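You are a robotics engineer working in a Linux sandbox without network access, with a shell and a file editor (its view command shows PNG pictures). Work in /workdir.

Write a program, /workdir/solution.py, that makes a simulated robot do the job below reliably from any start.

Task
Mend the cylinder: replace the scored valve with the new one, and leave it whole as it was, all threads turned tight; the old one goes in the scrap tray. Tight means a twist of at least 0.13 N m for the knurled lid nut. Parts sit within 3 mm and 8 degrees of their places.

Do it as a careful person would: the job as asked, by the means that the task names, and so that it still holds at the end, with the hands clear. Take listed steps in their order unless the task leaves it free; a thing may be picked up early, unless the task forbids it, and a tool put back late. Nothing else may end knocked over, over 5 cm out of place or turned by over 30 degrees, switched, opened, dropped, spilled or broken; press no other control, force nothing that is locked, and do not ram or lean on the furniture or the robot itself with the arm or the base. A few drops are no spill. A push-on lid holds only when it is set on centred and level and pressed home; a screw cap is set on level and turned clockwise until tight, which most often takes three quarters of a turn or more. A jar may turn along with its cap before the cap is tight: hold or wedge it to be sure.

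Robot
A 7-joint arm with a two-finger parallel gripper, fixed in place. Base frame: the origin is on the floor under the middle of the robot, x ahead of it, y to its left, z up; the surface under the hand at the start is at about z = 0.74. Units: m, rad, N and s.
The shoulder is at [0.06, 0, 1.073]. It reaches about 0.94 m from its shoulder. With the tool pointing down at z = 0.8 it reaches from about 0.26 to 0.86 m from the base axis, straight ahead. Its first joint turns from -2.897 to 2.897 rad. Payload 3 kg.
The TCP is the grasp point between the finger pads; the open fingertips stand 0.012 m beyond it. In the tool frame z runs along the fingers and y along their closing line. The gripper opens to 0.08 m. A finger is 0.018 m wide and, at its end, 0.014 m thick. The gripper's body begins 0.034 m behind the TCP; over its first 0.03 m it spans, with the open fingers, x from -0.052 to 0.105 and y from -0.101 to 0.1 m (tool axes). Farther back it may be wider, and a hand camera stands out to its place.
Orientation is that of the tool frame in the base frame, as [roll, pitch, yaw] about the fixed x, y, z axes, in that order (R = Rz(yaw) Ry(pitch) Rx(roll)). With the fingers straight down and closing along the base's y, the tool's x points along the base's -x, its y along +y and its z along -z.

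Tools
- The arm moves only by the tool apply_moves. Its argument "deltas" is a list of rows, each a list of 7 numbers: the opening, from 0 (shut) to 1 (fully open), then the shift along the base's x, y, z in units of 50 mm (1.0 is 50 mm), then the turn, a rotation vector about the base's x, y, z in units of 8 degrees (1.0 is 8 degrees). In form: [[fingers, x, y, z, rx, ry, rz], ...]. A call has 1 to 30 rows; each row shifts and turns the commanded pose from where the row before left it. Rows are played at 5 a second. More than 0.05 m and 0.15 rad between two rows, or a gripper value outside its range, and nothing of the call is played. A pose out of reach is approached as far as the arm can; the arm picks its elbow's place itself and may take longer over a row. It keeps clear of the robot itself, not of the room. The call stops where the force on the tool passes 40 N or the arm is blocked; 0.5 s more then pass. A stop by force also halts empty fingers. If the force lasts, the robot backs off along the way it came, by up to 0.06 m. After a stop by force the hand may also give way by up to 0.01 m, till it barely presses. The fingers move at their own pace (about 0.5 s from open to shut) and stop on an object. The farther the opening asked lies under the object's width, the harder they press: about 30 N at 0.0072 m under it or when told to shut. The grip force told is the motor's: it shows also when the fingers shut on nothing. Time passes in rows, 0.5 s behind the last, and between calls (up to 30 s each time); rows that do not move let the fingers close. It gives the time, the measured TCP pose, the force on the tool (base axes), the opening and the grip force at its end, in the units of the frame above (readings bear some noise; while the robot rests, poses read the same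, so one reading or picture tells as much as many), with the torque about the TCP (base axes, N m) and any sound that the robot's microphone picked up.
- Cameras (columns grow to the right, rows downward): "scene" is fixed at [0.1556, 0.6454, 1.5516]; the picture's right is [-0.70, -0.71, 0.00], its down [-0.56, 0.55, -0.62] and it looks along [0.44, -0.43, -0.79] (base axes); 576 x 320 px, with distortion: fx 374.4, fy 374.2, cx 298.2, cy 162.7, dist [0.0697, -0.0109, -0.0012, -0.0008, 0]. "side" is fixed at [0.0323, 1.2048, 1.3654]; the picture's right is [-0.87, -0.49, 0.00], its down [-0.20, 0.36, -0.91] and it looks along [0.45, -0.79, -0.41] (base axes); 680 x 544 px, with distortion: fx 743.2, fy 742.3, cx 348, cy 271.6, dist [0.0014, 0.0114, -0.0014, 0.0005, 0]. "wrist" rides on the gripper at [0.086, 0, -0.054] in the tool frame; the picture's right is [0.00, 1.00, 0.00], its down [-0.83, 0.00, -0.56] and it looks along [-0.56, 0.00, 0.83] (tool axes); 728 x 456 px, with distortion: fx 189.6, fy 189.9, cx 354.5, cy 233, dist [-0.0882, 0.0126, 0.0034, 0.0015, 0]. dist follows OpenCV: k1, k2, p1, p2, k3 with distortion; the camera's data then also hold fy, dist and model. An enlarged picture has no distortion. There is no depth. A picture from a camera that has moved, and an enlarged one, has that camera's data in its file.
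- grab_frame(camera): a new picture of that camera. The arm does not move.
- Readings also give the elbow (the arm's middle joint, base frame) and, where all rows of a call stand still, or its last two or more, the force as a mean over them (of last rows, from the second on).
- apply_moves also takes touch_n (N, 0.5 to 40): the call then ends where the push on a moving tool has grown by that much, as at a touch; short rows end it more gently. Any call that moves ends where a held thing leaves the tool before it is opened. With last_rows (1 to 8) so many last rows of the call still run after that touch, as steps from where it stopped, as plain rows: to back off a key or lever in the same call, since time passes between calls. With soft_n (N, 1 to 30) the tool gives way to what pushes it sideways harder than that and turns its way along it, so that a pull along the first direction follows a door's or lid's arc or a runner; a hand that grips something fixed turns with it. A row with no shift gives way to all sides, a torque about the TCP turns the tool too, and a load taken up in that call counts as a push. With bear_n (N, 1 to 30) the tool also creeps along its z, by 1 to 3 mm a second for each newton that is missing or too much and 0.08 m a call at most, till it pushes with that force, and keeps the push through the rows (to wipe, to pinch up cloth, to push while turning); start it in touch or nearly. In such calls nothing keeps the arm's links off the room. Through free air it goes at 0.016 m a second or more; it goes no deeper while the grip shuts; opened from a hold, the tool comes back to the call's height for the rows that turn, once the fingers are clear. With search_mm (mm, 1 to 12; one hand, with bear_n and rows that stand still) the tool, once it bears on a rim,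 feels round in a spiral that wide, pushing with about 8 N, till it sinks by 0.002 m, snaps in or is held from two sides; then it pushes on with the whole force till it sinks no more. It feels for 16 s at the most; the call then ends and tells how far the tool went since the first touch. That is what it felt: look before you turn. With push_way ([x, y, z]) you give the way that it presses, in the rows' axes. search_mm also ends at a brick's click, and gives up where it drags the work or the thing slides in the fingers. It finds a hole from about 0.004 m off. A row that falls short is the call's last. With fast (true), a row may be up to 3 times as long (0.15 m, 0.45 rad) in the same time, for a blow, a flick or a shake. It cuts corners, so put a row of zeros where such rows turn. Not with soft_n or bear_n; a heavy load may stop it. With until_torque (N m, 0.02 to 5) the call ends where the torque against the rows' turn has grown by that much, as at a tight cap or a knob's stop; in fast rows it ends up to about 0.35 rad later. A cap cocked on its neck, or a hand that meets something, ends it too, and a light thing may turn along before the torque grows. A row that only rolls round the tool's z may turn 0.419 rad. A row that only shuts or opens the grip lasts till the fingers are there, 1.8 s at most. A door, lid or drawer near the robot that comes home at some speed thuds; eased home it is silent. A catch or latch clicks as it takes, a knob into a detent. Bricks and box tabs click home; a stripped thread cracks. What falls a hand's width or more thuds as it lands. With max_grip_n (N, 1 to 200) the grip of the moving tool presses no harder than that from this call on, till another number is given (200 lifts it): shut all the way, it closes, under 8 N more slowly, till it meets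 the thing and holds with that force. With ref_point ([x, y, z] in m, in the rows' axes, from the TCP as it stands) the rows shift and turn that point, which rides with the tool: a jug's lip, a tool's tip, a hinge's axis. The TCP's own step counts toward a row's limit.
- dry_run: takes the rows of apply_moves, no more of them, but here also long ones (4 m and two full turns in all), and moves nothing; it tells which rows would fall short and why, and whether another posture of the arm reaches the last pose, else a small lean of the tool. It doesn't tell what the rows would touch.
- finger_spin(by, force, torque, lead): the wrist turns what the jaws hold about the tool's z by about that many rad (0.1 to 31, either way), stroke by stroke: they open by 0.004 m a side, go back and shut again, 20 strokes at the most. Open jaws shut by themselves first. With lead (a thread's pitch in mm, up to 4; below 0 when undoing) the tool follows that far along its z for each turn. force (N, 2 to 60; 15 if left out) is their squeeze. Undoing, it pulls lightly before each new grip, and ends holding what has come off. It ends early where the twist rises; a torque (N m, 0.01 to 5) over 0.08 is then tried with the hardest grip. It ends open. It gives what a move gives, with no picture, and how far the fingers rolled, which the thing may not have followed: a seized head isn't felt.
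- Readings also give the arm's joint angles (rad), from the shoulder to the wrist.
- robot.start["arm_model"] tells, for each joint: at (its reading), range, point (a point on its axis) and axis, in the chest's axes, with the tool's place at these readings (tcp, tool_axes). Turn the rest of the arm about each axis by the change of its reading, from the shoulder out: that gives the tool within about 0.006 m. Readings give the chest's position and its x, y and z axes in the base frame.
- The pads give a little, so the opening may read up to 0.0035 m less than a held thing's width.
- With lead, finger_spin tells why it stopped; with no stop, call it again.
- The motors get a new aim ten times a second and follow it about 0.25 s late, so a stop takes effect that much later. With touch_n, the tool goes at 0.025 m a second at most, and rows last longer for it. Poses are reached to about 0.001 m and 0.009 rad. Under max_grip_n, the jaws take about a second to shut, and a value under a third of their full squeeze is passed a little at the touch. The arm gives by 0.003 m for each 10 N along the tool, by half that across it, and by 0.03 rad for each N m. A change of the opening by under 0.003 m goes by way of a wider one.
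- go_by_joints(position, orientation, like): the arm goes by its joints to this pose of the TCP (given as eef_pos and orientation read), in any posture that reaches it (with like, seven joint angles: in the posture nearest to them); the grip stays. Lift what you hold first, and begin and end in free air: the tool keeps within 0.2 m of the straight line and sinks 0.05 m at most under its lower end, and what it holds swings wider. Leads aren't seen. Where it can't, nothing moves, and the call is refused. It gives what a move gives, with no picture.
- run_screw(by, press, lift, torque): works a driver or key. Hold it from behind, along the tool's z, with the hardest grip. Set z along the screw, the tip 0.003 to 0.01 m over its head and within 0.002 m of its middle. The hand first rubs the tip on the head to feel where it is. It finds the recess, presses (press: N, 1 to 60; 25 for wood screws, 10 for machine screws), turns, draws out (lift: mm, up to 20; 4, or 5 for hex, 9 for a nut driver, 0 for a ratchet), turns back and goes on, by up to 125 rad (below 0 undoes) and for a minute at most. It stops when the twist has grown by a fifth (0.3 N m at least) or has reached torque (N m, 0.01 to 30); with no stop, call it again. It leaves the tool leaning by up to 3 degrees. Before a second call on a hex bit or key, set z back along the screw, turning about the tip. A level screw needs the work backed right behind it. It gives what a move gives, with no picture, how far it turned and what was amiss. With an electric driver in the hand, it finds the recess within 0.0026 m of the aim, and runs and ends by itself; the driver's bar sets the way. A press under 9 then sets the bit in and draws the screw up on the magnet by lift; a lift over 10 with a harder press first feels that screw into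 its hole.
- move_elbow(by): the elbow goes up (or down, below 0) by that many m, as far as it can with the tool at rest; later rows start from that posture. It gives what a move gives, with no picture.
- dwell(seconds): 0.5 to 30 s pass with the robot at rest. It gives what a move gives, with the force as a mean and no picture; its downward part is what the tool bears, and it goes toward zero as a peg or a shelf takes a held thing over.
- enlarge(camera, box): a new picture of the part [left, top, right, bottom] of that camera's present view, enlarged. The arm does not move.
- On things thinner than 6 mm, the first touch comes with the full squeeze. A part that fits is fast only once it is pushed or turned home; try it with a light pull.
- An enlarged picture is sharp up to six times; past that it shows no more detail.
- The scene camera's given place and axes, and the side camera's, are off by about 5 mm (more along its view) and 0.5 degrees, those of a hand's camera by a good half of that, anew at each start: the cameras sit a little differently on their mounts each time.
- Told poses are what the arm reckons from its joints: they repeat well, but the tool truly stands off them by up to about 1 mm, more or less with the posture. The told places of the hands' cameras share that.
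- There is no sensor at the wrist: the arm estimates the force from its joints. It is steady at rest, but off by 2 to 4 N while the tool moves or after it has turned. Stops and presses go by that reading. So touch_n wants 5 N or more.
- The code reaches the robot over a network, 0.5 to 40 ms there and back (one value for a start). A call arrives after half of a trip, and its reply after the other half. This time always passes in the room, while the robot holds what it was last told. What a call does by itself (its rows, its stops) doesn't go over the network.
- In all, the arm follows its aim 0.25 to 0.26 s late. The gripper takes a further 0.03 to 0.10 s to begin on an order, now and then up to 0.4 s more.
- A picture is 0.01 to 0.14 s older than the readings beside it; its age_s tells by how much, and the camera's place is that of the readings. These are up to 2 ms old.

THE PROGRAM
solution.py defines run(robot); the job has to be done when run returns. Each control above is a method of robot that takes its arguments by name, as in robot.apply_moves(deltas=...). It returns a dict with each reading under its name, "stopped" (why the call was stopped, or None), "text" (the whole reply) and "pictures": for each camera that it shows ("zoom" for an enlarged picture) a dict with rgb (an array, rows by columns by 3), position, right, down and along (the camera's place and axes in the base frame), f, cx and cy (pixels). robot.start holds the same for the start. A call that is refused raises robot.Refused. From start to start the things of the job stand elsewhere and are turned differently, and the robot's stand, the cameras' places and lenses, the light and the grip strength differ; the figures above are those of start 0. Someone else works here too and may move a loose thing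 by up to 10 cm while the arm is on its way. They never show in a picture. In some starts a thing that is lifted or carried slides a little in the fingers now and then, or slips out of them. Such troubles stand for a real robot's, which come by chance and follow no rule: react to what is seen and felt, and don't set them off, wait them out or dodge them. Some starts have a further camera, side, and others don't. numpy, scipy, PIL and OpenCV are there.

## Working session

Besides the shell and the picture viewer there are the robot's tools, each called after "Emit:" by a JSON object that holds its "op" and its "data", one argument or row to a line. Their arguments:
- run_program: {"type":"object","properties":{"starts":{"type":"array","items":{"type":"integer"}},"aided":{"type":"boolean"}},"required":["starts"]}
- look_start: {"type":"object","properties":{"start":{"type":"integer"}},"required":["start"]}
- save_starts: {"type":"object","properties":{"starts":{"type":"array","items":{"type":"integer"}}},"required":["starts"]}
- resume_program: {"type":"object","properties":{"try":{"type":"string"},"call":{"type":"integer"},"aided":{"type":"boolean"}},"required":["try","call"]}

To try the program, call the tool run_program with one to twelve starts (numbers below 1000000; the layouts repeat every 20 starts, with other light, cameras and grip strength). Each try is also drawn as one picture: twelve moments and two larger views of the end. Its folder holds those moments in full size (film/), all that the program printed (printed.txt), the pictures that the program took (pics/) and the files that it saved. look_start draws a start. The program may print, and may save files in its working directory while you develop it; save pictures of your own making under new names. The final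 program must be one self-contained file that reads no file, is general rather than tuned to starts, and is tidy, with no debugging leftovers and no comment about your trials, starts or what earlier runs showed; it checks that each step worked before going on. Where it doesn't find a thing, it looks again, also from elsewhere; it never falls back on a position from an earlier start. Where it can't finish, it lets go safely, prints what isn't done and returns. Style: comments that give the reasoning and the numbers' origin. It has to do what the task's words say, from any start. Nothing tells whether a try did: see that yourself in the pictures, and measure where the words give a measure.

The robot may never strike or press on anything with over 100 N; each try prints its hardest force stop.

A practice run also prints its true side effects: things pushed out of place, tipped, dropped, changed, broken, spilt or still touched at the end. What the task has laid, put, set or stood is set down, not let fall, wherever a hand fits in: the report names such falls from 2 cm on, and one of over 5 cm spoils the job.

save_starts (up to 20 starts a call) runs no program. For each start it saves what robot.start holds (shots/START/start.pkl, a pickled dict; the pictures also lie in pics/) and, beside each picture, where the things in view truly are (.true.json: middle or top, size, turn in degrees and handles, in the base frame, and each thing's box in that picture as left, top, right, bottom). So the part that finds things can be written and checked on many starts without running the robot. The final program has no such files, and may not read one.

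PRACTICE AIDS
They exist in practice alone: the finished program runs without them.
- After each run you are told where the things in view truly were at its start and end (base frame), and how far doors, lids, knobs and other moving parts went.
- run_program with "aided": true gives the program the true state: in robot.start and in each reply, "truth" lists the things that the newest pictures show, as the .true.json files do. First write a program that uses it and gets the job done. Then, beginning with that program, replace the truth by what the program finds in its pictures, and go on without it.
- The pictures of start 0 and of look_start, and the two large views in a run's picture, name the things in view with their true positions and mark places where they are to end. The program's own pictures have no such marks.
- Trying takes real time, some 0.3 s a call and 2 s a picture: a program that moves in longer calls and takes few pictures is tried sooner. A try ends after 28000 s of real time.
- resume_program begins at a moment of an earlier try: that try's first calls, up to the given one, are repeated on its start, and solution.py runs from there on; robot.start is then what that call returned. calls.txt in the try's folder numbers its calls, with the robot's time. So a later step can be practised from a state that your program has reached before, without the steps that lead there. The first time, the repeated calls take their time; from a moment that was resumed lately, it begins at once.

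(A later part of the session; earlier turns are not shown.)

```bash
cd /workdir && cat src/c_vision.py src/d_arm.py
```

```text
# ---------------------------------------------------------------- seeing

class View:
    """A picture without distortion, and the camera that took it."""

    def __init__(self, picture, mount_error=np.eye(4), screens=()):
        self.rgb, self.f = picture["rgb"], picture["f"]
        self.centre = np.array([picture["cx"], picture["cy"]])
        self.told = np.eye(4)
        axes = np.column_stack([picture[k] for k in ("right", "down", "along")])
        self.told[:3, :3] = Rotation.from_matrix(axes).as_matrix()
        self.told[:3, 3] = picture["position"]
        self.camera = self.told @ mount_error
        self.screens = list(screens)    # (shape, pose) of what may stand in the way
        if "dist" in picture:
            K = np.array([[self.f, 0, picture["cx"]], [0, self.f, picture["cy"]], [0, 0, 1]])
            self.rgb = cv2.undistort(self.rgb, K, np.array(picture["dist"], float))
        self.slopes = slopes(self.rgb)

    def project(self, points):
        p = apply(inv(self.camera), points)
        return self.centre + self.f * p[..., :2] / np.maximum(p[..., 2:], 1e-3)

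    def on_plane(self, pixels, z):
        xy = (np.asarray(pixels, float) - self.centre) / self.f
        ray = np.concatenate([xy, np.ones_like(xy[..., :1])], -1) @ self.camera[:3, :3].T
        return self.camera[:3, 3] + ray * (z - self.camera[2, 3]) / ray[..., 2:]

    def pixel_size(self, point):
        return max(apply(inv(self.camera), point)[2], 0.02) / self.f

    def sees(self, points):
        pixels = self.project(points)
        seen = np.all((pixels > 3) & (pixels < np.array(self.rgb.shape[1::-1]) - 4), -1)
        for shape, T in self.screens:
            seen &= ~shape.hides(T, points, self.camera[:3, 3])
        return seen

    def colours(self, points):
        """Hue (degrees), saturation and value (0 to 1) at those points that are seen."""
        pixels = self.project(points[self.sees(points)])
        if len(pixels) == 0:
            return np.zeros((3, 1))
        return hsv(sample(self.rgb, pixels[None]))[:, 0]


def sample(image, pixels):
    return cv2.remap(image, pixels.astype(np.float32), None, cv2.INTER_LINEAR,
                     borderMode=cv2.BORDER_REPLICATE)


def hsv(rgb):
    return np.moveaxis(cv2.cvtColor(rgb.astype(np.float32) / 255, cv2.COLOR_RGB2HSV), -1, 0)


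def slopes(rgb):
    """Gradients of the colours' logarithms: an edge is as strong in shade as in sun."""
    image = cv2.GaussianBlur(np.log(rgb.astype(np.float32) + 20), (0, 0), 0.9)
    return cv2.Scharr(image, -1, 1, 0) / 32, cv2.Scharr(image, -1, 0, 1) / 32


def edge_strength(gx, gy, nx, ny):
    """0 to 1: how clearly the colour changes along the normal, and only along it.

    Wood grain and sensor noise stay under 0.01 a pixel; the parts' edges pass 0.03.
    """
    slope = np.maximum(norm(gx * nx + gy * ny) - 1.5 * norm(gy * nx - gx * ny), 0)
    return slope ** 2 / (slope ** 2 + 0.02 ** 2), slope


def match_edges(view, shape, T, reach):
    """For each seen edge point of a shape, the picture's edge within reach (m) of it.

    Returns the points (shape's frame), their normals and matches in the picture,
    and the strength of each match.
    """
    local, along = shape.outline(apply(inv(T), view.camera[:3, 3]))
    seen = view.sees(apply(T, local))
    local, along = local[seen], along[seen]
    if len(local) < 10:
        return np.zeros((0, 3)), np.zeros((0, 2)), np.zeros((0, 2)), np.zeros(0)
    pixels = view.project(apply(T, local))
    tangent = view.project(apply(T, local + 0.1 * MM * along)) - pixels
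    normal = tangent[:, ::-1] * [1, -1] / (norm(tangent)[:, None] + 1e-9)
    span = max(reach / view.pixel_size(T[:3, 3]), 1.5)
    steps = np.linspace(-span, span, 2 * int(np.ceil(max(span, 6))) + 1)
    probes = pixels[:, None] + steps[:, None] * normal[:, None]
    gx, gy = (sample(g, probes) for g in view.slopes)
    strength, slope = edge_strength(gx, gy, normal[:, None, :1], normal[:, None, 1:])
    peak = (slope[:, 1:-1] >= slope[:, :-2]) & (slope[:, 1:-1] > slope[:, 2:])
    merit = peak * strength[:, 1:-1] * (1 - 0.5 * (steps[1:-1] / span) ** 2)
    rows, best = np.arange(len(local)), merit.argmax(1) + 1
    before, top, after = (slope[rows, best + k] for k in (-1, 0, 1))
    vertex = np.clip((after - before) / (2 * (2 * top - before - after) + 1e-9), -0.5, 0.5)
    found = pixels + (steps[best] + vertex * (steps[1] - steps[0]))[:, None] * normal
    return local, normal, found, strength[rows, best] * peak[rows, best - 1]


def robust_step(residuals, count, weights, scale, stiffness, pull=0.0):
    """Gauss-Newton from zero for count unknowns; misses beyond scale lose their say."""
    r = residuals(np.zeros(count))
    J = np.column_stack([(residuals(1e-5 * e) - r) / 1e-5 for e in np.eye(count)])
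    x = np.zeros(count)
    for _ in range(4):
        w = weights / (1 + ((r + J @ x) / scale) ** 2) ** 2
        x = -np.linalg.solve(J.T @ (w[:, None] * J) + np.diag(stiffness),
                             J.T @ (w * r) + stiffness * pull)
    return x


ON_BENCH = (0, 1, 5)            # what a fit may change, of x, y, z and the turns about them
UPRIGHT = (0, 1, 2, 5)
FREE = (0, 1, 2, 3, 4, 5)


def nudged(T, x, freedom, axes=np.eye(3)):
    change = np.zeros(6)
    change[list(freedom)] = x
    moved = pose(turn=axes @ change[3:]) @ T
    moved[:3, 3] = T[:3, 3] + axes @ change[:3]
    return moved


def support(view, shape, T):
    """The share of a shape's edges in view that the picture shows within 0.45 mm."""
    strength = match_edges(view, shape, T, 0.45 * MM)[3]
    return strength.sum() / max(len(strength), 0.15 * len(shape.points))


def edge_length(view, shape, T):
    """The mm of edge that a pose explains, less those that it wrongly expects.

    A plain side of a thing matches some of the edges of its other sides, so that the
    support alone cannot tell which way up it lies.
    """
    local, _, _, strength = match_edges(view, shape, T, 0.45 * MM)
    cells = np.round(view.project(apply(T, local)) * view.pixel_size(T[:3, 3]) / MM)
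    _, cell, count = np.unique(cells, axis=0, return_inverse=True, return_counts=True)
    return np.sum((2 * strength - 1) / count[cell.ravel()])


def fit(views, shape, T, freedom, reaches=(2, 1.5, 1, 0.7, 0.5, 0.5), axes=np.eye(3)):
    """Draws a pose onto the pictures' edges (reaches in mm); gives it and its support."""
    for reach in reaches:
        matches = [match_edges(view, shape, T, reach * MM) for view in views]
        sizes = [view.pixel_size(T[:3, 3]) for view in views]

        def misses(x):
            moved = nudged(T, x, freedom, axes)
            return np.concatenate([size * np.sum((view.project(apply(moved, p)) - q) * n, 1)
                                   for view, size, (p, n, q, _) in zip(views, sizes, matches)])

        weights = np.concatenate([m[3] for m in matches])
        damping = np.array([0.02, 0.02, 0.02, 1e-5, 1e-5, 1e-5])[list(freedom)]
        scale = max(0.7 * reach * MM, min(sizes))
        T = nudged(T, robust_step(misses, len(freedom), weights, scale, damping), freedom, axes)
    return T, np.mean([support(view, shape, T) for view in views])


def polish(view, shape, T, freedom):
    """A bright bevel has two edges and a fit may take the wrong one: tries beside it too."""
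    return max((fit([view], shape, shifted(T, (x, y, 0)), freedom, (0.5, 0.5))
                for x, y in itertools.product((0, 0.7 * MM, -0.7 * MM), repeat=2)), key=by_support)


def by_support(found):
    return found[1]


def calibrate(views, shape, T, freedom):
    """Finds how the wrist camera truly sits, from views of one thing from all round.

    A mount error turns with the wrist while the thing stays, so the two can be told
    apart. Returns the error, the thing's pose and the views' median support.
    """
    error = np.zeros(6)
    # The mount is off by about 3 mm and 0.3 degrees; misses are counted in pixels.
    stiffness = np.r_[np.full(3, 0.003 ** -2), np.full(3, 0.005 ** -2), np.ones(len(freedom))] * 9

    def mount(e):
        for view in views:
            view.camera = view.told @ pose(e[:3], e[3:])

    # The first matches come from each view's own fit, which absorbs the mount error.
    mount(error)
    own = [max((fit([view], shape, guess, UPRIGHT) for guess in search(view, shape, T, 0.015)),
               key=by_support, default=(T, 0))[0] for view in views]
    for reach in (0.6, 0.8, 0.5, 0.4, 0.4):
        matches = [match_edges(view, shape, S, reach * MM) for view, S in zip(views, own)]

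        def misses(x):
            mount(error + x[:6])
            moved = nudged(T, x[6:], freedom)
            return np.concatenate([np.sum((view.project(apply(moved, p)) - q) * n, 1)
                                   for view, (p, n, q, _) in zip(views, matches)])

        x = robust_step(misses, len(stiffness), np.concatenate([m[3] for m in matches]),
                        1.5 if own[0] is T else 100, stiffness,
                        np.r_[error, np.zeros(len(freedom))])
        error, T = error + x[:6], nudged(T, x[6:], freedom)
        mount(error)
        own = [T] * len(views)
    return pose(error[:3], error[3:]), T, np.median([support(view, shape, T) for view in views])


def plan_view(view, middle, radius, cell):
    """The picture redrawn on the level plane through middle, and that grid's points."""
    ticks = np.arange(-int(radius / cell), int(radius / cell) + 1) * cell
    x, y = np.meshgrid(ticks, ticks)
    grid = np.stack([x, y, 0 * x], -1) + middle
    shrink = cell / view.pixel_size(middle)
    rgb = cv2.GaussianBlur(view.rgb, (0, 0), 0.4 * shrink) if shrink > 1.3 else view.rgb
    return sample(rgb, view.project(grid)), grid


def search(view, shape, T, radius, count=3):
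    """The likeliest poses of a shape lying as T does, but anywhere within radius, at any yaw.

    Redrawn on the plane of the shape's top, that face looks the same everywhere, so one
    template for each yaw can be slid over maps of the edges in twelve directions.
    """
    top = apply(T, shape.points)[:, 2].max() if shape.face is None else T[2, 3] + shape.face
    middle = np.r_[T[:2, 3], top]
    cell = max(shape.radius / 45, radius / 300, 0.6 * view.pixel_size(middle))
    near, margin = int(radius / cell), int(1.6 * shape.radius / cell) + 2
    gx, gy = slopes(plan_view(view, middle, (near + margin + 0.5) * cell, cell)[0])
    maps = [cv2.blur(cv2.dilate(edge_strength(0.6 * gx, 0.6 * gy, np.float32(np.cos(a)),
                                              np.float32(np.sin(a)))[0], None), (3, 3))
            for a in np.arange(12) * np.pi / 12]
    size = 2 * near + 1
    best, best_yaw = np.zeros((size, size), np.float32), np.zeros((size, size))
    for yaw in np.arange(0, shape.symmetry if abs(T[2, 2]) > 0.9 else 2 * np.pi, np.radians(5)):
        turned = nudged(T, [yaw], [5])
        local, along = shape.outline(apply(inv(turned), view.camera[:3, 3]))
        points, ahead = apply(turned, local), apply(turned, local + MM * along)
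        keep = np.flatnonzero(abs(points[:, 2] - top) < (MM if radius > 0.04 else 1))
        keep = keep[::len(keep) // 100 + 1]
        points, ahead = (view.on_plane(view.project(p[keep]), top) for p in (points, ahead))
        bins = np.round(np.arctan2(*(ahead - points)[:, 1::-1].T) * 12 / np.pi + 6).astype(int) % 12
        cells = np.clip(np.round((points - middle)[:, :2] / cell).astype(int), -margin, margin)
        score = np.zeros_like(best)
        for (i, j), b in zip(cells + margin, bins):
            score += maps[b][j:j + size, i:i + size]
        score /= max(len(bins), 1)
        best_yaw[score > best] = yaw
        best = np.maximum(best, score)
    peaks = np.argwhere((best == ndimage.maximum_filter(best, int(0.5 * shape.radius / cell) + 2))
                        & (best > 0.2))
    peaks = sorted(map(tuple, peaks), key=lambda p: -best[p])[:count]
    return [nudged(T, [(i - near) * cell, (j - near) * cell, best_yaw[j, i]], ON_BENCH)
            for j, i in peaks]


def green_spots(view, z):
    """Where the picture's largest green patches are, if they lie at height z."""
    hue, saturation, value = hsv(view.rgb)
    green = (abs(hue - 125) < 40) & (saturation > 0.45) & (value > 0.1)
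    labels, _ = ndimage.label(ndimage.binary_dilation(green, iterations=2))
    largest = np.argsort(-np.bincount(labels.ravel())[1:])[:5] + 1
    return [view.on_plane(np.argwhere(labels == k).mean(0)[::-1], z) for k in largest]


def lone_spots(view, middle):
    """Where small things may lie, whichever way up; the clear and near ones first.

    Such a thing has a colour found nowhere on a ring 30 mm round it, as rims and corners do not.
    """
    plan, grid = plan_view(view, middle, 0.42, 2 * MM)
    image = cv2.GaussianBlur(np.log(plan + np.float32(20)), (0, 0), 1)
    odd = np.inf
    for a in np.radians(np.arange(0, 360, 6)):
        neighbour = np.roll(image, (round(15 * np.cos(a)), round(15 * np.sin(a))), (0, 1))
        odd = np.minimum(odd, norm(image - neighbour))
    odd = cv2.GaussianBlur(odd * view.sees(grid), (0, 0), 3)
    peaks = (odd == ndimage.maximum_filter(odd, 11)) & (odd > 0.08)
    return grid[peaks][np.argsort(-odd[peaks] / (0.1 + norm(grid[peaks] - middle)))]


def card_foot(view, origin):
    """The pose of the card's foot: a 0.42 m line behind origin where wood turns to white."""
    along = np.arange(-0.45, 0.45, 0.01)
    sides = [[(x, y, 0) for x in along] for y in (0.006, -0.006)]
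    best, foot = 0.15, None
    for yaw, back in itertools.product(np.radians(range(-24, 25)), np.arange(0.1, 0.3, 0.003)):
        T = origin @ level((0, -back, 0), yaw)
        colours = np.log(sample(view.rgb, view.project(apply(T, sides))) + 20.0)
        warmth = colours[..., 0] - colours[..., 2]
        step = np.clip(warmth[0] - warmth[1], -0.3, 0.3)
        score = ndimage.uniform_filter1d(step, 42, mode="constant")
        if score.max() > best:
            best, foot = score.max(), T @ pose((along[score.argmax()], 0, 0))
    return foot


def bare_ground(view, middle):
    """Points of the largest edgeless area round middle, and how far each is from an edge.

    Wood grain and shadows change the colours' logarithms by up to 0.1 in 4 mm, things by 0.3.
    """
    cell = 4 * MM
    plan, grid = plan_view(view, middle, 0.32, cell)
    labels, _ = ndimage.label((np.hypot(*map(norm, slopes(plan))) < 0.17) & view.sees(grid))
    bare = labels == np.bincount(labels.ravel())[1:].argmax() + 1
    room = ndimage.distance_transform_edt(np.pad(bare, 1))[1:-1, 1:-1] * cell
    return grid[::3, ::3].reshape(-1, 3), room[::3, ::3].ravel()


# ---------------------------------------------------------------- the arm

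SHOULDER = np.array([0.06, 0.0, 1.073])
FINGERTIP = 0.012               # beyond the TCP
PAD = 0.009                     # half a finger's width
WIDEST = 0.08
FINGERS_DOWN = pose(turn=(0, np.pi, 0))


def hand_pose(at, yaw, lean=0.0, roll=0.0):
    """The camera looks along yaw and the jaws close across it; a lean over 0 lifts the camera."""
    return level(at, yaw) @ pose(turn=(roll, 0, 0)) @ pose(turn=(0, lean, 0)) @ FINGERS_DOWN


def heading(T):
    """The yaw of a pose as hand_pose counts it, read from its y axis."""
    return np.arctan2(-T[0, 1], T[1, 1])


def bearing(point):
    return np.arctan2(point[1] - SHOULDER[1], point[0] - SHOULDER[0])


def wrist_turn(T):
    """About how far joint 7 is from the middle of its range; its ends are at 2.86 rad."""
    return wrap(heading(T) - bearing(T[:3, 3]) - np.pi / 4)


def wrist_point(T):
    """By the arm's model: 0.207 m behind the TCP, then 0.088 m toward the shoulder."""
    flange = T[:3, 3] - 0.207 * T[:3, 2]
    inward = np.cross(np.cross(T[:3, 2], SHOULDER - flange), T[:3, 2])
    return flange + 0.088 * inward / norm(inward)


def hand_shape(width):
    """What hides things from the wrist camera: pads, fingers and body, in the tool's frame."""
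    shape, half = Shape(), width / 2 / MM
    for side in (-1, 1):
        shape.solid((-10.5, side * (half - 0.3), -10), (10.5, side * (half + 16), 12.3))
        shape.solid((-12, side * (half + 7), -34), (12, side * (half + 28), -6))
    return shape.solid((-25, -106, -110), (25, 106, -30))


@functools.cache
def hand_skin(width):
    """Points on all of the hand, with some mm to spare; measured in pictures of it."""
    shape = hand_shape(width).solid((-56, -20, -90), (-25, 20, -43))    # box opposite the camera
    shape.solid((74, -25, -95), (117, 25, -50))                         # camera
    return shape.solid((-70, -70, -260), (70, 70, -110)).skin(3 * MM)   # flange and its handle


def rows_between(poses, opening):
    return np.array([[opening / WIDEST, *(B - A)[:3, 3] / 0.05, *turn_between(A, B) / np.radians(8)]
                     for A, B in itertools.pairwise(poses)]).tolist()


class Arm:
    def __init__(self, robot):
        self.robot = robot
        self.reading = robot.start
        self.aim = self.tool            # the commanded pose, from which rows count
        self.opening = WIDEST
        self.lenses = robot.start["pictures"]
        self.mount = inv(self.tool) @ View(self.lenses["wrist"]).told
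        self.mount_error = np.eye(4)

    @property
    def tool(self):
        turn = Rotation.from_euler("xyz", self.reading["orientation"])
        return pose(self.reading["eef_pos"], turn.as_rotvec())

    @property
    def width(self):
        return self.reading["grip_width"]

    def play(self, poses, **options):
        """Sends the hand through the poses, one a row. False if it ended short of the last."""
        for first in range(0, len(poses), 30):
            batch = [self.aim, *poses[first:first + 30]]
            rows = rows_between(batch, self.opening)
            self.reading = self.robot.apply_moves(deltas=rows, **options)
            self.aim = batch[-1]
            if self.reading["stopped"] or "out of reach" in self.reading["text"]:
                self.aim = self.tool
                if "left the tool" in self.reading["text"]:
                    raise Setback("it slipped out of the fingers")
                return False
        return True

    def path(self, start, goal, step):
        """A straight line; the hand turns the way round that joint 7 allows."""
        swing = wrap(bearing(goal[:3, 3]) - bearing(start[:3, 3]))
        joint = -np.pi / 4 - self.reading["joint angles"][6]
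        yaw = swing + wrap(joint + wrist_turn(goal) - wrist_turn(start)) - joint
        lean = turn_between(start, level((0, 0, 0), -yaw) @ goal)
        shift = (goal - start)[:3, 3]
        count = int(max(norm(shift) / step, (abs(yaw) + norm(lean)) / 0.14)) + 1
        poses = []
        for s in np.arange(1, count + 1) / count:
            T = level((0, 0, 0), s * yaw) @ pose(turn=s * lean) @ start
            T[:3, 3] = start[:3, 3] + s * shift
            poses.append(T)
        return poses

    def reaches(self, stops):
        """Whether the arm could go through these poses from where it is."""
        poses = [self.aim]
        for stop in stops:
            leg = self.path(poses[-1], stop, 0.1)
            poses += [*leg[:-1:len(leg) // 8 + 1], stop]
        return "fall short" not in self.robot.dry_run(deltas=rows_between(poses, WIDEST))["text"]

    def move(self, goal, step=0.04):
        if not self.play(self.path(self.aim, goal, step)):
            raise Setback("the arm was stopped on its way")

    def feel(self, goal, force=6):
        """Moves slowly to goal; True if something was touched on the way."""
        return not self.play(self.path(self.aim, goal, 0.002), touch_n=force)

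    def settle(self, goal):
        """Joint friction leaves a move up to 1 mm off; feeds the reading back to remove that."""
        for _ in range(5):
            off, turn = (goal - self.tool)[:3, 3], turn_between(self.tool, goal)
            if norm(off[:2]) < 0.3 * MM and abs(off[2]) < 0.5 * MM and norm(turn) < 0.005:
                return
            change = np.r_[np.clip(off, -0.0015, 0.0015), np.clip(turn, -0.03, 0.03)]
            self.play([nudged(self.aim, 0.8 * change, FREE)])

    def grip(self, opening):
        self.opening = min(opening, WIDEST)
        self.play([self.aim])

    def spin(self, **arguments):
        """finger_spin; gives its reason for stopping ('' for none) and how far it rolled."""
        self.reading = self.robot.finger_spin(**arguments)
        self.aim = self.tool
        self.opening = 0 if self.reading["grasp_force"] > 5 else self.width
        return self.reading["stopped"] or "", self.reading["fingers rolled"]

    def look(self, point=None, radius=None, camera="wrist"):
        """A whole picture, or an enlarged one of what lies within radius of a point."""
        # Pictures are older than their readings, so the hand must have come to rest.
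        self.reading = self.robot.dwell(seconds=0.5)
        if point is None:
            picture = self.robot.grab_frame(camera=camera)["pictures"][camera]
        else:
            box = self.box_round(point, radius, camera)
            picture = self.robot.enlarge(camera=camera, box=box)["pictures"]["zoom"]
        if camera != "wrist":
            return View(picture)
        return View(picture, self.mount_error, [(hand_shape(self.width), self.tool)])

    def box_round(self, point, radius, camera):
        """The part of the raw picture to enlarge; more than six times shows nothing more."""
        lens = self.lenses[camera]
        eye = self.tool @ self.mount @ self.mount_error if camera == "wrist" else View(lens).told
        p = apply(inv(eye), point)
        depth = max(p[2], 0.02)
        xy = p[:2] / depth
        r2 = min(xy @ xy, 4)
        k1, k2 = lens.get("dist", (0, 0))[:2]
        middle = [lens["cx"], lens["cy"]] + lens["f"] * xy * (1 + k1 * r2 + k2 * r2 ** 2)
        whole = np.array(lens["rgb"].shape[1::-1])
        half = whole / 2 * np.clip(2 * lens["f"] * radius / depth / whole[1], 1 / 6, 1)
        middle = np.clip(middle, half, whole - half)
        return np.r_[middle - half, middle + half].round().astype(int).tolist()
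```

```bash
cd /workdir && cat src/e_bench.py
```

```text
# ---------------------------------------------------------------- finding things

BENCH_HEIGHT = 0.74             # as told; measured anew once the cylinder is found
OVERVIEW = 0.3                  # TCP above the bench for wide views; the card is 0.265 high
SURE = 0.65                     # right poses have a support over 0.7, wrong ones under 0.6


class Part:
    def __init__(self, name, shape, place, tip_gap, entry, brass=None):
        self.name, self.shape = name, shape
        self.place = pose(np.array(place) * MM)     # where it belongs, in the cylinder's frame
        self.tip_gap = tip_gap * MM                 # fingertips above its foot when it is gripped
        self.entry = entry * MM                     # this far above its place it is still free
        self.brass = brass                          # tells the two valves apart
        self.is_round = shape.symmetry < np.pi
        self.is_small = shape.radius < 0.03
        self.pose = None                            # where it was last seen or felt
        self.bad_grasps = []

    def looks(self, view, T):
        """Whether the colours at T suit the part. Brass is a full yellow, or it glares."""
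        hue, saturation, value = view.colours(apply(T, self.shape.points * 0.75))
        brass = np.mean((abs(hue - 45) < 27) & (saturation > 0.4) | (value > 0.85))
        return self.brass is None or (brass > 0.6 if self.brass else brass < 0.4)


class Bench:
    """What stands where, and the looks that find it out."""

    def __init__(self, arm, parts):
        self.arm, self.parts = arm, parts
        self.fixtures = {BENCH: pose(UP * BENCH_HEIGHT)}

    @property
    def cylinder(self):
        """Its y axis points to the robot's side of the bench."""
        return self.fixtures[BODY]

    @property
    def height(self):
        return self.fixtures[BENCH][2, 3]

    def solids(self, but=None):
        known = [part for part in self.parts if part.pose is not None and part is not but]
        return [*self.fixtures.items(), *((part.shape, part.pose) for part in known)]

    def hides(self, points, eye, but):
        return np.any([shape.hides(T, points, eye) for shape, T in self.solids(but)], 0)

    def covers(self, points, but):
        """Which points lie in or under something."""
        return self.hides(points, points + UP, but)

    def touches(self, points, but):
        return any(shape.hides(T, some, some + UP).any()
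                   for some in (points[::23], points) for shape, T in self.solids(but))

    def look(self, point=None, radius=None, at=None):
        view = self.arm.look(point, radius)
        view.screens += self.solids(but=at)
        return view

    def rise_to_view(self, point, yaw):
        """Takes the hand high over a point, or as near to it as the arm reaches up there."""
        out = (point - SHOULDER) * [1, 1, 0]
        z = self.height + OVERVIEW
        goal = hand_pose(SHOULDER + out * np.clip(norm(out), 0.35, 0.72) / norm(out), yaw)
        goal = nudged(goal, [np.clip(wrist_turn(goal), -2.1, 2.1) - wrist_turn(goal)], [5])
        self.arm.move(at_height(self.arm.aim, max(z, self.arm.aim[2, 3])))
        self.arm.move(at_height(goal, z))

    def overviews(self, point, at=None):
        """Wide views of a point from the front, the side and the back, then from farther off."""
        C = self.cylinder
        for x, y, turn in ((0, 0.05, -1), (0.04, 0, 0), (0, 0, 1), (0.18, 0.05, -1),
                           (-0.18, 0.05, -1), (0, 0.2, -1), (0, -0.12, 1)):
            self.rise_to_view(point + C[:3, :3] @ (x, y, 0), yaw_of(C) + turn * np.pi / 2)
            yield self.look(at=at)

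    def spot_cylinder(self, camera):
        """The cylinder's rough pose in one camera's view, or None. The card has green too."""
        z = self.height + PORT_FACE
        for point in green_spots(self.arm.look(camera=camera), z):
            view = self.arm.look(point, 0.12, camera)
            for guess in search(view, WHOLE, pose(point), 0.08):
                T, share = fit([view], WHOLE, guess, UPRIGHT if camera == "wrist" else ON_BENCH)
                if share > 0.6:
                    return aligned(T, level(point, bearing(point) + np.pi / 2), np.pi)
        return None

    def find_cylinder(self):
        for camera in sorted(self.arm.lenses):
            if (T := self.spot_cylinder(camera)) is not None:
                return T
        for yaw in (0.0, 0.6, 1.2, -0.6, -1.2):
            self.rise_to_view(apply(level(SHOULDER, yaw), (0.55, 0, 0)), yaw)
            if (T := self.spot_cylinder("wrist")) is not None:
                return T
        raise Failed("the cylinder is not to be seen")

    def measure_cylinder(self):
        """Finds the cylinder, and with it how the wrist camera truly sits."""
        arm, C = self.arm, self.find_cylinder()
        self.rise_to_view(apply(C, (0, 0.08, 0)), yaw_of(C) - np.pi / 2)
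        views = [arm.look(apply(C, UP * LID_TOP), 0.06)]
        for at, turn in (((0, 0, 0.083), -1), ((0, 0, 0.083), 0), ((0, 0, 0.083), 1),
                         ((0.06, 0.02, 0.15), 0.5), ((0, 0.08, 0.12), 0)):
            for guess in search(views[-1], WHOLE, C, 0.03, count=1):
                C = aligned(fit(views[-1:], WHOLE, guess, ON_BENCH)[0], C, np.pi)
            arm.move(hand_pose(apply(C, at), yaw_of(C) + turn * np.pi / 2))
            views.append(arm.look(apply(C, UP * LID_TOP), 0.05))
        _, C, share = calibrate(views, WHOLE, C, UPRIGHT)
        if share < SURE:
            raise Failed("the close views of the cylinder do not agree")
        # The pictures leave its height some mm in doubt; a light touch on the lid settles that.
        arm.opening = 0
        above = hand_pose(apply(C, UP * (LID_TOP + FINGERTIP + 0.012)), yaw_of(C))
        arm.move(shifted(above, UP * 0.025))
        arm.move(above)
        touched = arm.feel(shifted(above, -UP * 0.022), force=5)
        felt = arm.tool[2, 3] - FINGERTIP - LID_TOP
        arm.move(shifted(above, UP * 0.025))
        arm.opening = WIDEST
        if touched and abs(felt - C[2, 3]) < 0.008:
            C = at_height(C, felt)
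        arm.mount_error, C, _ = calibrate(views, WHOLE, C, ON_BENCH)
        self.fixtures = {BODY: C, BENCH: shifted(C, -UP * PORT_FACE)}

    def sight_cylinder(self):
        """Measures it again: it is not bolted down, and told poses vary with the posture."""
        view = self.look(apply(self.cylinder, UP * 0.015), 0.05)
        T, share = fit([view], BODY, self.cylinder, ON_BENCH)
        if share < 0.55:
            fits = [fit([view], BODY, guess, ON_BENCH)
                    for guess in search(view, BODY, self.cylinder, 0.03)]
            T, share = max(fits, key=by_support, default=(T, 0))
        if share >= 0.55:
            self.fixtures[BODY] = aligned(T, self.cylinder, np.pi)

    def survey(self):
        """Notes what the hand must keep clear of, and where parts can be laid down."""
        ground = self.fixtures[BENCH]
        self.rise_to_view(apply(ground, (0, 0.08, 0)), yaw_of(ground) - np.pi / 2)
        view = self.look()
        if (foot := card_foot(view, ground)) is not None:
            self.fixtures[CARD] = foot @ pose(turn=(CARD_LEAN, 0, 0))
        self.spots, self.room = bare_ground(view, apply(ground, UP * MM))
        self.spot_tray(view, PARTS_TRAY, ground[:3, 3])
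        if not self.spot_tray(view, SCRAP_TRAY, ground[:3, 3]):
            self.find_scrap_tray(ground[:3, 3])

    def spot_tray(self, view, shape, near):
        """The scrap tray is a strong yellow (hue 45) and the parts tray blue (hue 212)."""
        hue, saturation = (45, 0.6) if shape is SCRAP_TRAY else (212, 0.3)
        for guess in search(view, shape, at_height(pose(near), self.height + 0.004), 0.4, count=4):
            T, share = fit([view], shape, guess, ON_BENCH, (6, 4, 3, 2, 2))
            seen = np.median(view.colours(apply(T, shape.points * [0.7, 0.7, 0])), 1)
            if share > 0.4 and abs(seen[0] - hue) < 20 and seen[1] > saturation:
                self.fixtures[shape] = T
                return True
        return False

    def find_scrap_tray(self, near):
        self.fixtures.pop(SCRAP_TRAY, None)
        views = itertools.chain([self.look()], self.overviews(near))
        if not any(self.spot_tray(view, SCRAP_TRAY, near) for view in views):
            raise Failed("the scrap tray is not to be seen")
        return self.fixtures[SCRAP_TRAY]

    def ground(self, points, but):
        """The height of the top of whatever stands at these points, found by halving."""
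        z = np.full(len(points), self.height + 0.06)
        for step in 0.032 / 2 ** np.arange(11):
            z += np.where(self.covers(np.column_stack([points[:, :2], z]), but), step, -step)
        return z

    def clearance(self, part, T):
        """How far the part's lowest point would be above what is under most of it."""
        ground = self.ground(apply(T, part.shape.points[::8] * 0.7), part)
        return apply(T, part.shape.points)[:, 2].min() - np.median(ground)

    def matches(self, view, part, near, radius):
        """Poses that the part may have within radius of a pose, each with a weight.

        One view judges distance and lean poorly, so poses at rest on a surface count most.
        """
        shape, pixel = part.shape, view.project(near[:3, 3])
        around = near[:3, 3] + radius * np.array([*itertools.product((-1, 0, 1), (-1, 0, 1), [0])])
        resting = []
        for ground, rest in itertools.product(np.unique(self.ground(around, part)), shape.rests):
            at = view.on_plane(pixel, ground - apply(rest, shape.points)[:, 2].min())
            resting += [fit([view], shape, guess, ON_BENCH)
                        for guess in search(view, shape, pose(at) @ rest, radius, count=2)]
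        resting.append(fit([view], shape, shifted(near, -UP * self.clearance(part, near)), ON_BENCH))
        resting = [polish(view, shape, T, ON_BENCH)
                   for T, share in sorted(resting, key=by_support, reverse=True)[:5] if share > 0.35]
        for T, share in resting:
            if share > SURE and abs(self.clearance(part, T)) < MM:
                yield T, share, 1.0
        place = self.cylinder @ part.place
        if norm((place - near)[:2, 3]) < 1.5 * radius:      # it may hang on the studs
            for height in np.arange(0.002, part.entry, 0.003):
                T, _ = fit([view], shape, shifted(place, UP * height), [2])
                T, share = fit([view], shape, T, ON_BENCH, (1, 0.7, 0.5))
                if share > SURE and T[2, 3] > place[2, 3] + 0.0018:
                    yield T, share, 1.0
        for start in (near, *(T for T, _ in resting[:3])):
            T, share = fit([view], shape, start, FREE, (3, 2, 1.5, 1, 0.7, 0.5, 0.5))
            # Propped on something, it may be off the ground by as much as its lean makes up.
            gap = self.clearance(part, T)
            slack = 0.0015 + 0.5 * shape.radius * abs(np.sin(2 * lean_of(T)))
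            if share > SURE + 0.1 and (abs(gap) < slack or lean_of(T) < 0.2 and 0 < gap < 0.04):
                yield T, share, 0.7

    def recognise(self, part, near, radius):
        """Looks closely for the part; gives the best match's support and pose, or 0 and None."""
        shape = part.shape
        view = self.look(near[:3, 3], shape.radius + radius, at=part)
        best, found = 30, (0, None)         # chance matches on the cylinder explain up to 25 mm
        for T, share, weight in self.matches(view, part, near, radius):
            merit = weight * edge_length(view, shape, T)
            if merit > best and part.looks(view, T) and not self.is_other(view, T[:3, 3], part):
                if part.is_round and abs(T[2, 2]) < 0.98:
                    T = T @ pose(turn=(0, 0, np.arctan2(-T[2, 1], -T[2, 0])))   # y level, to grip
                elif lean_of(T) < 0.5:
                    T = aligned(T, near, shape.symmetry)
                best, found = merit, (share, T)
        return found

    def is_other(self, view, point, part):
        """Whether what is seen at this point is another small part, known to lie there."""
        return part.is_small and any(
            norm(view.on_plane(view.project(point), other.pose[2, 3]) - other.pose[:3, 3]) < 0.011
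            and not self.covers(other.pose[:3, 3] + UP * 0.012, other)
            for other in self.parts if other is not part and other.is_small and other.pose is not None)

    def sight(self, part):
        """Whether the part is about where it should be, as seen from where the hand is."""
        _, T = self.recognise(part, part.pose, 0.012)
        if T is not None:
            part.pose = T
        return T is not None

    def find(self, part):
        """Searches round where the part last was, or else round the cylinder."""
        last = self.cylinder if part.pose is None else part.pose
        middle = np.r_[last[:2, 3], self.height + part.shape.size[2] / 2]
        best = 0
        for view in self.overviews(middle, at=part):
            # The cylinder does not screen here, since the part may lie on top of it.
            view.screens = [view.screens[0]] + [s for s in view.screens if s[0] is CARD]
            points = [p for p in lone_spots(view, middle) if not self.is_other(view, p, part)][:8]
            if not part.is_small:
                points[:0] = [T[:3, 3] for T in search(view, part.shape, pose(middle), 0.3)]
            for point in [*points, (self.cylinder @ part.place)[:3, 3]]:
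                # It lies where the line of sight first comes down on something.
                ray = np.array([view.on_plane(view.project(point), self.height + z)
                                for z in np.arange(0.12, -0.002, -MM)])
                at = ray[self.covers(ray - UP * part.shape.size[2] / 2, part).argmax()]
                share, T = self.recognise(part, level(at, yaw_of(last)),
                                          0.02 if part.is_small else 0.039)
                if share > best:
                    best, part.pose = share, T
                if best > SURE + 0.1:
                    return
        if not best:
            raise Failed(f"the {part.name} is not to be seen")
```

```bash
cd /workdir && cat src/f_job.py
```

```text
# ---------------------------------------------------------------- handling parts

HOVER = 0.035                   # from this far above a grasp the camera sees the whole part
LEANS = np.radians([0, 15, -15, 30, -30, 44])   # farther, the camera or the box meets the bench
PITCH = 1.0                     # mm; the studs are M6
TIGHT = 0.13                    # N m, as asked
TIGHTEN_TO = 0.3                # over what the pads can pass on (0.2 to 0.28), so they slip first
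THREAD = 0.004                  # a nut slides onto its stud to this far above the lid


def upright_lean(hold):
    """The hand's lean at which a part, at hold in the tool's frame, stands upright."""
    return np.arctan2(hold[0, 2], -hold[2, 2])


def is_square(hold):
    """Whether a part held so can be fitted: within 10 degrees of upright, the jaws across it."""
    return norm(turn_between(hold, FINGERS_DOWN)) < np.radians(10)


class Hand:
    """Takes, carries and puts down the parts."""

    def __init__(self, arm, bench):
        self.arm, self.bench = arm, bench
        self.held = None
        self.hold = None                # the held part's pose in the tool's frame

    def is_clear(self, T, opening, part):
        """Whether the hand and wrist can come straight down to T, touching nothing but part."""
        spread = np.linspace(-0.1, 0.1, 6)
        wrist = wrist_point(T) + list(itertools.product(spread, spread, [-0.08]))
        return not self.bench.touches(np.vstack([apply(T, hand_skin(opening)), wrist]), part)

    def route(self, goal):
        """Up, across at the lowest height that clears everything, and down."""
        start = self.arm.aim
        if norm((goal - start)[:2, 3]) < 0.01 and norm(turn_between(start, goal)) < 0.2:
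            return [goal]
        # A part that has slid to the fingertips hangs up to 0.03 m under the TCP.
        lowest = self.bench.cylinder[2, 3] + STUD_TOP + 0.034
        for z in np.linspace(lowest, self.bench.height + OVERVIEW, 7):
            up, over = (at_height(T, max(z, T[2, 3])) for T in (start, goal))
            if all(self.is_clear(T, WIDEST, self.held) for T in self.arm.path(up, over, 0.02)):
                break
        return [up, over, goal]

    def travel(self, goal):
        for T in self.route(goal):
            self.arm.move(T, 0.025 if self.held else 0.04)

    def can_go(self, T, opening, part):
        """The straight arm is 0.719 m from shoulder to wrist."""
        return (norm(wrist_point(T) - SHOULDER) < 0.716 and abs(wrist_turn(T)) < 2.75
                and self.is_clear(T, opening, part) and self.arm.reaches(self.route(T)))

    def grasps(self, part):
        """Ways to grip the part, as (cost, hand pose, opening); the square one costs least."""
        T, size = part.pose, part.shape.size
        tumbled = lean_of(T) > 0.7
        half = T[2, 3] - apply(T, part.shape.points)[:, 2].min() if tumbled else size[2] / 2
        for turn in np.radians(range(0, 360, 15 if part.is_round else 90)):
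            side = T @ pose(turn=(0, 0, turn))
            crosswise = abs(np.sin(turn)) > 0.5 and not part.is_round
            width, roll = size[0 if crosswise else 1], np.arcsin(np.clip(side[2, 1], -1, 1))
            if abs(roll) > 0.5 or width > WIDEST - 0.012:
                continue
            skews = [0] if part.is_round else [0, 0.4, -0.4]    # the jaws turn a box square
            for lean, skew, slack, raised, aside in itertools.product(
                    LEANS, skews, (0.012, 0.005), (0, 0.003, 0.006), (0, 0.27, -0.27)):
                gap = raised + (0.0017 if lean else part.tip_gap)
                opening = round(width + slack + abs(skew) * size[0] * 0.8, 3)
                rise = gap - half + FINGERTIP * np.cos(lean) + PAD * abs(np.sin(lean))
                yaw = heading(side) + skew
                at = apply(level(T[:3, 3], yaw), (aside * size[0], 0, rise))
                hand = hand_pose(at, yaw, lean, roll)
                hold = inv(hand) @ T
                if gap > 2 * half - 0.003 or opening > WIDEST or abs(hold[0, 3]) > 0.45 * size[0]:
                    continue
                needed = upright_lean(hold)
                left_over = abs(needed - np.clip(needed, LEANS.min(), LEANS.max()))
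                failures = sum(norm(turn_between(hand, bad)) < 0.3
                               and norm((hand - bad)[:3, 3]) < 0.01 for bad in part.bad_grasps)
                # Off the tool's axis, a part that is turned over would be let go in mid air.
                off_middle = 60 * abs(hold[0, 3]) if tumbled else abs(aside)
                cost = (3 * left_over + (crosswise or abs(needed) > 0.15) + 0.5 * abs(lean)
                        + 3 * abs(skew) + 3 * abs(roll) + 80 * raised - 30 * slack + off_middle
                        + 1.5 * failures + 0.05 * abs(wrap(yaw - yaw_of(self.bench.cylinder))))
                yield cost, hand, opening

    def choose_grasp(self, part):
        top = part.pose[:3, 3] + UP * part.shape.size[2] / 2
        for _, hand, opening in sorted(self.grasps(part), key=lambda grasp: grasp[0]):
            eye = (hand @ self.arm.mount)[:3, 3] + UP * HOVER
            if not self.bench.hides(top, eye, part) and self.can_go(hand, opening, part):
                return hand, opening
        raise Failed(f"the hand cannot get at the {part.name} where it lies")

    def straddle(self, part):
        """Sets the open jaws round the part, after a last look that it is still there."""
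        arm, planned = self.arm, part.pose
        hand, opening = self.choose_grasp(part)
        arm.opening = opening
        self.travel(shifted(hand, UP * HOVER))
        if not self.bench.sight(part):
            raise Setback("it is no longer where it was")
        shift, turn = (part.pose - planned)[:3, 3], turn_between(planned, part.pose)
        if part.is_round:
            turn = np.cross(planned[:3, 2], part.pose[:3, 2])
        if norm(shift) > 0.005 or norm(turn) > 0.2 or lean_of(inv(planned) @ part.pose) > 0.2:
            raise Setback("it lies otherwise than it seemed to")
        hand = nudged(hand, [*shift, turn[2]], UPRIGHT)
        if not arm.feel(hand):
            arm.settle(hand)
        elif arm.tool[2, 3] < hand[2, 3] + 0.003:
            arm.move(shifted(arm.aim, UP * MM))
        else:
            part.bad_grasps.append(hand)
            raise Setback("the fingers met something beside it")

    def is_on_stud(self, part):
        x, y, z = apply(inv(self.bench.cylinder), part.pose[:3, 3])
        return part.is_round and z > LID_TOP and norm(np.array(STUDS) * MM - (x, y)).min() < 0.004

    def unscrew(self):
        """The four turns of thread take two calls, as a call ends after a minute."""
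        for _ in range(4):
            stop, _ = self.arm.spin(by=-31, force=40, lead=-PITCH, torque=0.6)
            if "come off" in stop:
                return
            if stop:
                break
        raise Setback("it did not come off its stud")

    def resists(self):
        """Whether the nut between the jaws withstands a twist of more than TIGHT.

        The wrist's torque reading wanders by about 0.05 N m, so it takes three of four tries.
        """
        arm, start, opening, felt = self.arm, self.arm.aim, self.arm.opening, 0
        for _ in range(4):
            arm.grip(0)
            felt += not arm.play([start @ pose(turn=UP * a) for a in (0.05, 0.1, 0.15, 0.2)],
                                 until_torque=TIGHT + 0.02)
            arm.grip(opening)
            arm.move(start)
        return felt >= 3

    def tighten(self, nut):
        """Runs the nut down its thread and 0.7 turns on, so that the pads slip on it at last."""
        arm = self.arm
        rise = FINGERTIP + nut.tip_gap - nut.shape.size[2] / 2
        down = hand_pose(apply(self.bench.cylinder @ nut.place, UP * rise), heading(arm.aim))
        arm.feel(shifted(down, UP * THREAD))
        arm.settle(shifted(down, UP * THREAD))
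        left = 2 * np.pi * (THREAD / MM / PITCH + 0.7)
        for _ in range(6):
            stop, rolled = arm.spin(by=max(left, 3), force=40, lead=PITCH, torque=TIGHTEN_TO)
            left -= rolled
            if "nothing" in stop:
                raise Setback("it left the stud")
            if stop or left < 1:
                arm.grip(nut.shape.size[0] + 0.012)
                level_with_it = shifted(down, UP * max(left / 2 / np.pi - 0.7, 0) * PITCH * MM)
                arm.move(level_with_it)
                arm.settle(level_with_it)
                if self.resists():
                    return
        raise Setback("it does not come tight")

    def take(self, part):
        arm = self.arm
        self.straddle(part)
        grasp = arm.aim
        self.hold = inv(arm.tool) @ part.pose
        if self.is_on_stud(part):
            self.unscrew()
        else:
            arm.grip(0)
        # The pads give, so the opening reads up to 3.5 mm under the width.
        if abs(part.shape.size[:2] - 0.001 - arm.width).min() > 0.003:
            part.bad_grasps.append(grasp)
            raise Setback("the jaws did not shut on it")
        # Shutting has centred the part and laid two of its sides against the pads.
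        across = self.hold[1, :2]
        turn = np.arctan2(across[1], across[0])
        turn -= 0 if part.is_round else wrap(turn, np.pi / 2)
        side = self.hold[:3, :2] @ (np.cos(turn), np.sin(turn))
        self.hold = nudged(self.hold, [-self.hold[1, 3], *np.cross(side, (0, 1, 0))], (1, 3, 4, 5))
        self.held, lying = part, part.pose
        if arm.feel(shifted(arm.aim, UP * max(part.entry, 0.02)), force=12):
            self.held = None
            raise Setback("it is caught on something")
        self.check_hold()
        if self.grip_depth() < 0.004 and lean_of(lying) < 0.1 and self.is_on_bench(lying):
            self.set_down(part, grasp)
            raise Setback("it slid to the fingertips")

    def is_on_bench(self, T):
        return T[2, 3] < self.bench.height + 0.02

    def grip_depth(self):
        return FINGERTIP - apply(self.hold, self.held.shape.points)[:, 2].min()

    def check_hold(self):
        """Measures how the part sits in the jaws; it may have slid down or swung in them."""
        part, shape = self.held, self.held.shape
        view = self.arm.look((self.arm.tool @ self.hold)[:3, 3], 1.3 * shape.radius + 0.005)
        tool = self.arm.tool
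        best, share = None, 0
        for swing, along, drop in itertools.product(
                (0, 0.3, -0.3, 0.6, -0.6), (0, 0.004, -0.004), (0, 2, 4, 6, 8, 10, 12, 14, -2)):
            guess = nudged(tool @ self.hold, (along, swing), (0, 4), tool[:3, :3])
            T, seen = fit([view], shape, shifted(guess, -UP * drop * MM), FREE)
            if seen > share + 0.02 and abs(apply(inv(tool), T[:3, 3])[1]) < 0.003:
                best, share = T, seen
            if share > 0.75 and drop < 0:
                break
        if best is not None:
            best, share = polish(view, shape, best, FREE)
        if share < SURE:
            raise Setback("it is not to be seen between the fingers")
        if part.is_round:
            # The pads keep its axis square to the closing line; a picture shows that less well.
            best = nudged(best, np.cross(best[:3, 2], -tool[:3, 1]) * (best[:3, 2] @ tool[:3, 1]),
                          (3, 4, 5))
        part.pose = best
        self.hold = aligned(inv(tool) @ best, FINGERS_DOWN, shape.symmetry)

    def laying_pose(self, part, spots):
        """The hand's pose to lay the held part, as upright as may be, on the first free spot."""
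        lean = np.clip(upright_lean(self.hold), LEANS.min(), LEANS.max())
        opening = round(self.arm.width + 0.012, 3)
        forward = yaw_of(self.bench.cylinder)
        for spot, turn in itertools.product(spots, (0, -1, 1)):
            hand = hand_pose((0, 0, 0), forward + turn * np.pi / 2, lean)
            points = apply(hand @ self.hold, part.shape.points)
            foot = min(points[:, 2].min(), apply(hand, hand_skin(opening))[:, 2].min() - MM)
            hand = shifted(hand, spot - np.r_[points[:, :2].mean(0), foot])
            again = hand_pose(spot + UP * (FINGERTIP + part.tip_gap), forward)
            if self.is_clear(again, opening, part) and self.can_go(hand, opening, part):
                return hand
        raise Failed(f"there is no room to lay the {part.name} down")

    def let_go(self):
        self.held.pose, self.held = self.arm.tool @ self.hold, None
        self.arm.grip(self.arm.width + 0.012)

    def back_off(self):
        self.arm.move(shifted(self.arm.aim, UP * HOVER), 0.015)

    def set_down(self, part, hand):
        """Lowers the part until it is felt to stand, and only then lets go."""
        self.travel(shifted(hand, UP * 0.025))
        for _ in range(3):
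            # The force reading drifts in motion, so a stop in mid air is not yet a touch.
            before = self.arm.tool[2, 3]
            touched = self.arm.feel(shifted(hand, -UP * 0.006))
            if not touched or self.arm.tool[2, 3] < hand[2, 3] + 0.002 \
                    or before - self.arm.tool[2, 3] < 0.002:
                break
        self.let_go()
        self.back_off()
        if lean_of(part.pose) < 0.6:
            part.pose = level(part.pose[:3, 3], yaw_of(part.pose))
        if not self.bench.sight(part):
            self.bench.find(part)

    def park(self, part):
        """Lays the part on bare bench before the cylinder, with room for the fingers round it."""
        bench = self.bench
        room = part.shape.radius + 0.025
        spots = bench.spots[bench.room > room] - UP * MM
        for other in bench.parts:
            if other is not part:
                apart = norm(spots[:, :2] - other.pose[:2, 3])
                spots = spots[apart > room + other.shape.radius + 0.015]
        handy = apply(bench.fixtures[BENCH], (0, 0.14, 0))
        self.set_down(part, self.laying_pose(part, spots[np.argsort(norm(spots - handy))]))
        if lean_of(part.pose) > 0.1:
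            raise Setback("it does not stand upright yet")

    def seat(self, part, proud=0.0):
        """Lowers the part into its place on the cylinder, or to proud above it, and lets go."""
        arm, bench = self.arm, self.bench

        def above(height, offset=(0, 0)):
            if not is_square(self.hold):
                raise Setback("it needs a new grip before it can be fitted")
            return bench.cylinder @ pose((*offset, height)) @ part.place @ inv(self.hold)

        self.travel(above(part.entry + 0.02))
        self.check_hold()
        bench.sight_cylinder()
        # If it stands on an edge, try again round the aim, a little more than the play away.
        ring = [0.7 * MM * np.array([np.cos(a), np.sin(a)]) for a in np.arange(6) * np.pi / 3]
        for offset in [(0, 0), (0, 0), *ring]:
            for _ in range(2):
                if not arm.feel(above(part.entry, offset), force=10):
                    arm.settle(above(part.entry, offset))
                before = self.hold
                self.check_hold()
                if norm((self.hold - before)[:3, 3]) < 0.0015:
                    break
            arm.settle(above(part.entry, offset))
            arm.feel(shifted(arm.aim, -UP * (part.entry - proud + 0.004)))
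            if arm.tool[2, 3] < above(proud + 0.0013)[2, 3]:    # half the valve frame's height
                return self.let_go()
        arm.feel(above(part.entry + 0.01), force=12)
        raise Setback("it does not go down into its place")

    def inspect(self, part):
        """Checks that the part is home; it takes two views to tell 'high' from 'aside'."""
        bench = self.bench
        C, views = bench.cylinder, []
        part.pose = C @ part.place
        self.back_off()
        for turn in (0, -np.pi / 2):
            self.travel(hand_pose(apply(C, UP * 0.08), yaw_of(C) + turn))
            view = bench.look(apply(C, UP * 0.02), 0.05)
            # Each view is set right by the cylinder in it, which takes the arm's own error out.
            seen, share = fit([view], BODY, C, ON_BENCH)
            if share > 0.55:
                view.camera = C @ inv(seen) @ view.camera
            view.screens = [screen for screen in view.screens if screen[0] is not part.shape]
            views.append(view)
        T, share = max((fit(views, part.shape, shifted(part.pose, UP * z), FREE)
                        for z in (0, 0.002, 0.004)), key=by_support)
        off = inv(part.pose) @ aligned(T, part.pose, part.shape.symmetry)
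        if share < 0.55 or norm(off[:2, 3]) > 0.002 or abs(off[2, 3]) > 0.0013 \
                or norm(turn_between(np.eye(4), off)) > np.radians(4):
            raise Setback("it does not sit in its place")

    def recover(self, part):
        """After a setback: frees the hand and finds out where the part is."""
        arm = self.arm
        if self.held and arm.width > 0.005:
            return self.park(part)
        if self.held:
            part.pose, self.held = arm.tool @ self.hold, None
        arm.grip(max(arm.opening, arm.width + 0.008))
        arm.move(at_height(arm.aim, max(arm.aim[2, 3], part.pose[2, 3] + HOVER)), 0.015)
        arm.grip(WIDEST)
        if not self.bench.sight(part):
            self.bench.find(part)

    def handle(self, part, put):
        """Takes the part and puts it by put(part), starting over after each setback."""
        for attempt in range(12):
            try:
                if attempt:
                    self.recover(part)
                self.take(part)
                return put(part)
            except Setback as setback:
                print(f"The {part.name}: {setback}.")
        raise Failed(f"the {part.name} could not be put where it belongs")


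# ---------------------------------------------------------------- the job

class Job:
    def __init__(self, robot):
        # Fingertips stay 1.3 mm or more off what a part lies on, and off the valve's frame.
        self.nuts = [Part("nut", nut_shape(), (*stud, 32.5), 2, 13, brass=True) for stud in STUDS]
        self.lid = Part("lid", lid_shape(), (0, 0, 22), 1.3, 21)
        self.chest = Part("chest", chest_shape(), (0, 0, 9), 2.5, 39)
        self.old = Part("scored valve", valve_shape(), (0, 0, 7.5), 4, 6, brass=False)
        self.new = Part("new valve", valve_shape(), (0, 0, 7.5), 4, 6, brass=True)
        self.arm = Arm(robot)
        self.bench = Bench(self.arm, [*self.nuts, self.lid, self.chest, self.old, self.new])
        self.hand = Hand(self.arm, self.bench)

    def steps(self):
        def step(part, put):
            return functools.partial(self.hand.handle, part, put)

        return [("find the things", self.look_round),
                *(("take a nut off", step(nut, self.hand.park)) for nut in self.nuts),
                ("take the lid off", step(self.lid, self.hand.park)),
                ("take the chest off", step(self.chest, self.hand.park)),
                ("scrap the scored valve", step(self.old, self.scrap)),
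                ("fit the new valve", step(self.new, self.fit_on)),
                ("fit the chest", step(self.chest, self.fit_on)),
                ("fit the lid", step(self.lid, self.fit_on)),
                *(("screw a nut on tight", step(nut, self.screw_on)) for nut in self.nuts),
                ("check the scrap tray", self.check_scrap)]

    def look_round(self):
        self.bench.measure_cylinder()
        for part in (*self.nuts, self.lid, self.chest, self.old):
            part.pose = self.bench.cylinder @ part.place
        self.bench.survey()
        self.bench.find(self.new)

    def go_to_scrap_tray(self):
        """Goes to where the tray was and looks for it, until it is found under the hand."""
        bench = self.bench
        for _ in range(4):
            was = bench.fixtures[SCRAP_TRAY][:3, 3]
            self.hand.travel(hand_pose(was + UP * 0.1, yaw_of(bench.cylinder)))
            tray = bench.find_scrap_tray(was)
            if norm(tray[:3, 3] - was) < 0.015:
                return tray
        raise Failed("the scrap tray does not stay put")

    def is_scrapped(self, tray):
        """All of the valve is inside the rim, and it lies on the tray's floor."""
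        points = apply(inv(tray) @ self.old.pose, self.old.shape.points)
        inside = np.all(abs(points[:, :2]) < SCRAP_TRAY.size[:2] / 2)
        return inside and abs(points[:, 2].min()) < 0.004

    def scrap(self, valve):
        tray = self.go_to_scrap_tray()
        self.hand.check_hold()
        spots = apply(tray, [(0, 0, 0), (0.02, 0, 0), (-0.02, 0, 0)])
        self.hand.set_down(valve, self.hand.laying_pose(valve, spots))
        if not self.is_scrapped(self.go_to_scrap_tray()):
            raise Setback("it is not in the scrap tray")

    def check_scrap(self):
        tray = self.go_to_scrap_tray()
        if not self.bench.sight(self.old):
            self.bench.find(self.old)
        if not self.is_scrapped(tray):
            self.hand.handle(self.old, self.scrap)

    def fit_on(self, part):
        self.hand.seat(part)
        self.hand.inspect(part)

    def screw_on(self, nut):
        self.hand.seat(nut, proud=THREAD)
        self.hand.tighten(nut)
        self.hand.inspect(nut)

    def stand_clear(self):
        """Lays down whatever is still held, and takes the open hand up and away."""
        if self.hand.held and self.arm.width > 0.005:
            self.hand.park(self.hand.held)
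        self.arm.grip(max(self.arm.opening, self.arm.width + 0.008))
        self.arm.move(at_height(self.arm.aim, self.bench.height + OVERVIEW))


def run(robot):
    job = Job(robot)
    steps = job.steps()
    troubles = (Failed, Setback, robot.Refused)
    try:
        while steps:
            steps[0][1]()
            steps.pop(0)
        print("The new valve is in, both nuts are tight and the old valve is in the scrap tray.")
    except troubles as trouble:
        print(f"Stopped, as {trouble}. Not done: {'; '.join(name for name, _ in steps)}.")
    try:
        job.stand_clear()
    except troubles as trouble:
        print(f"The hand could not stand clear, as {trouble}.")
```

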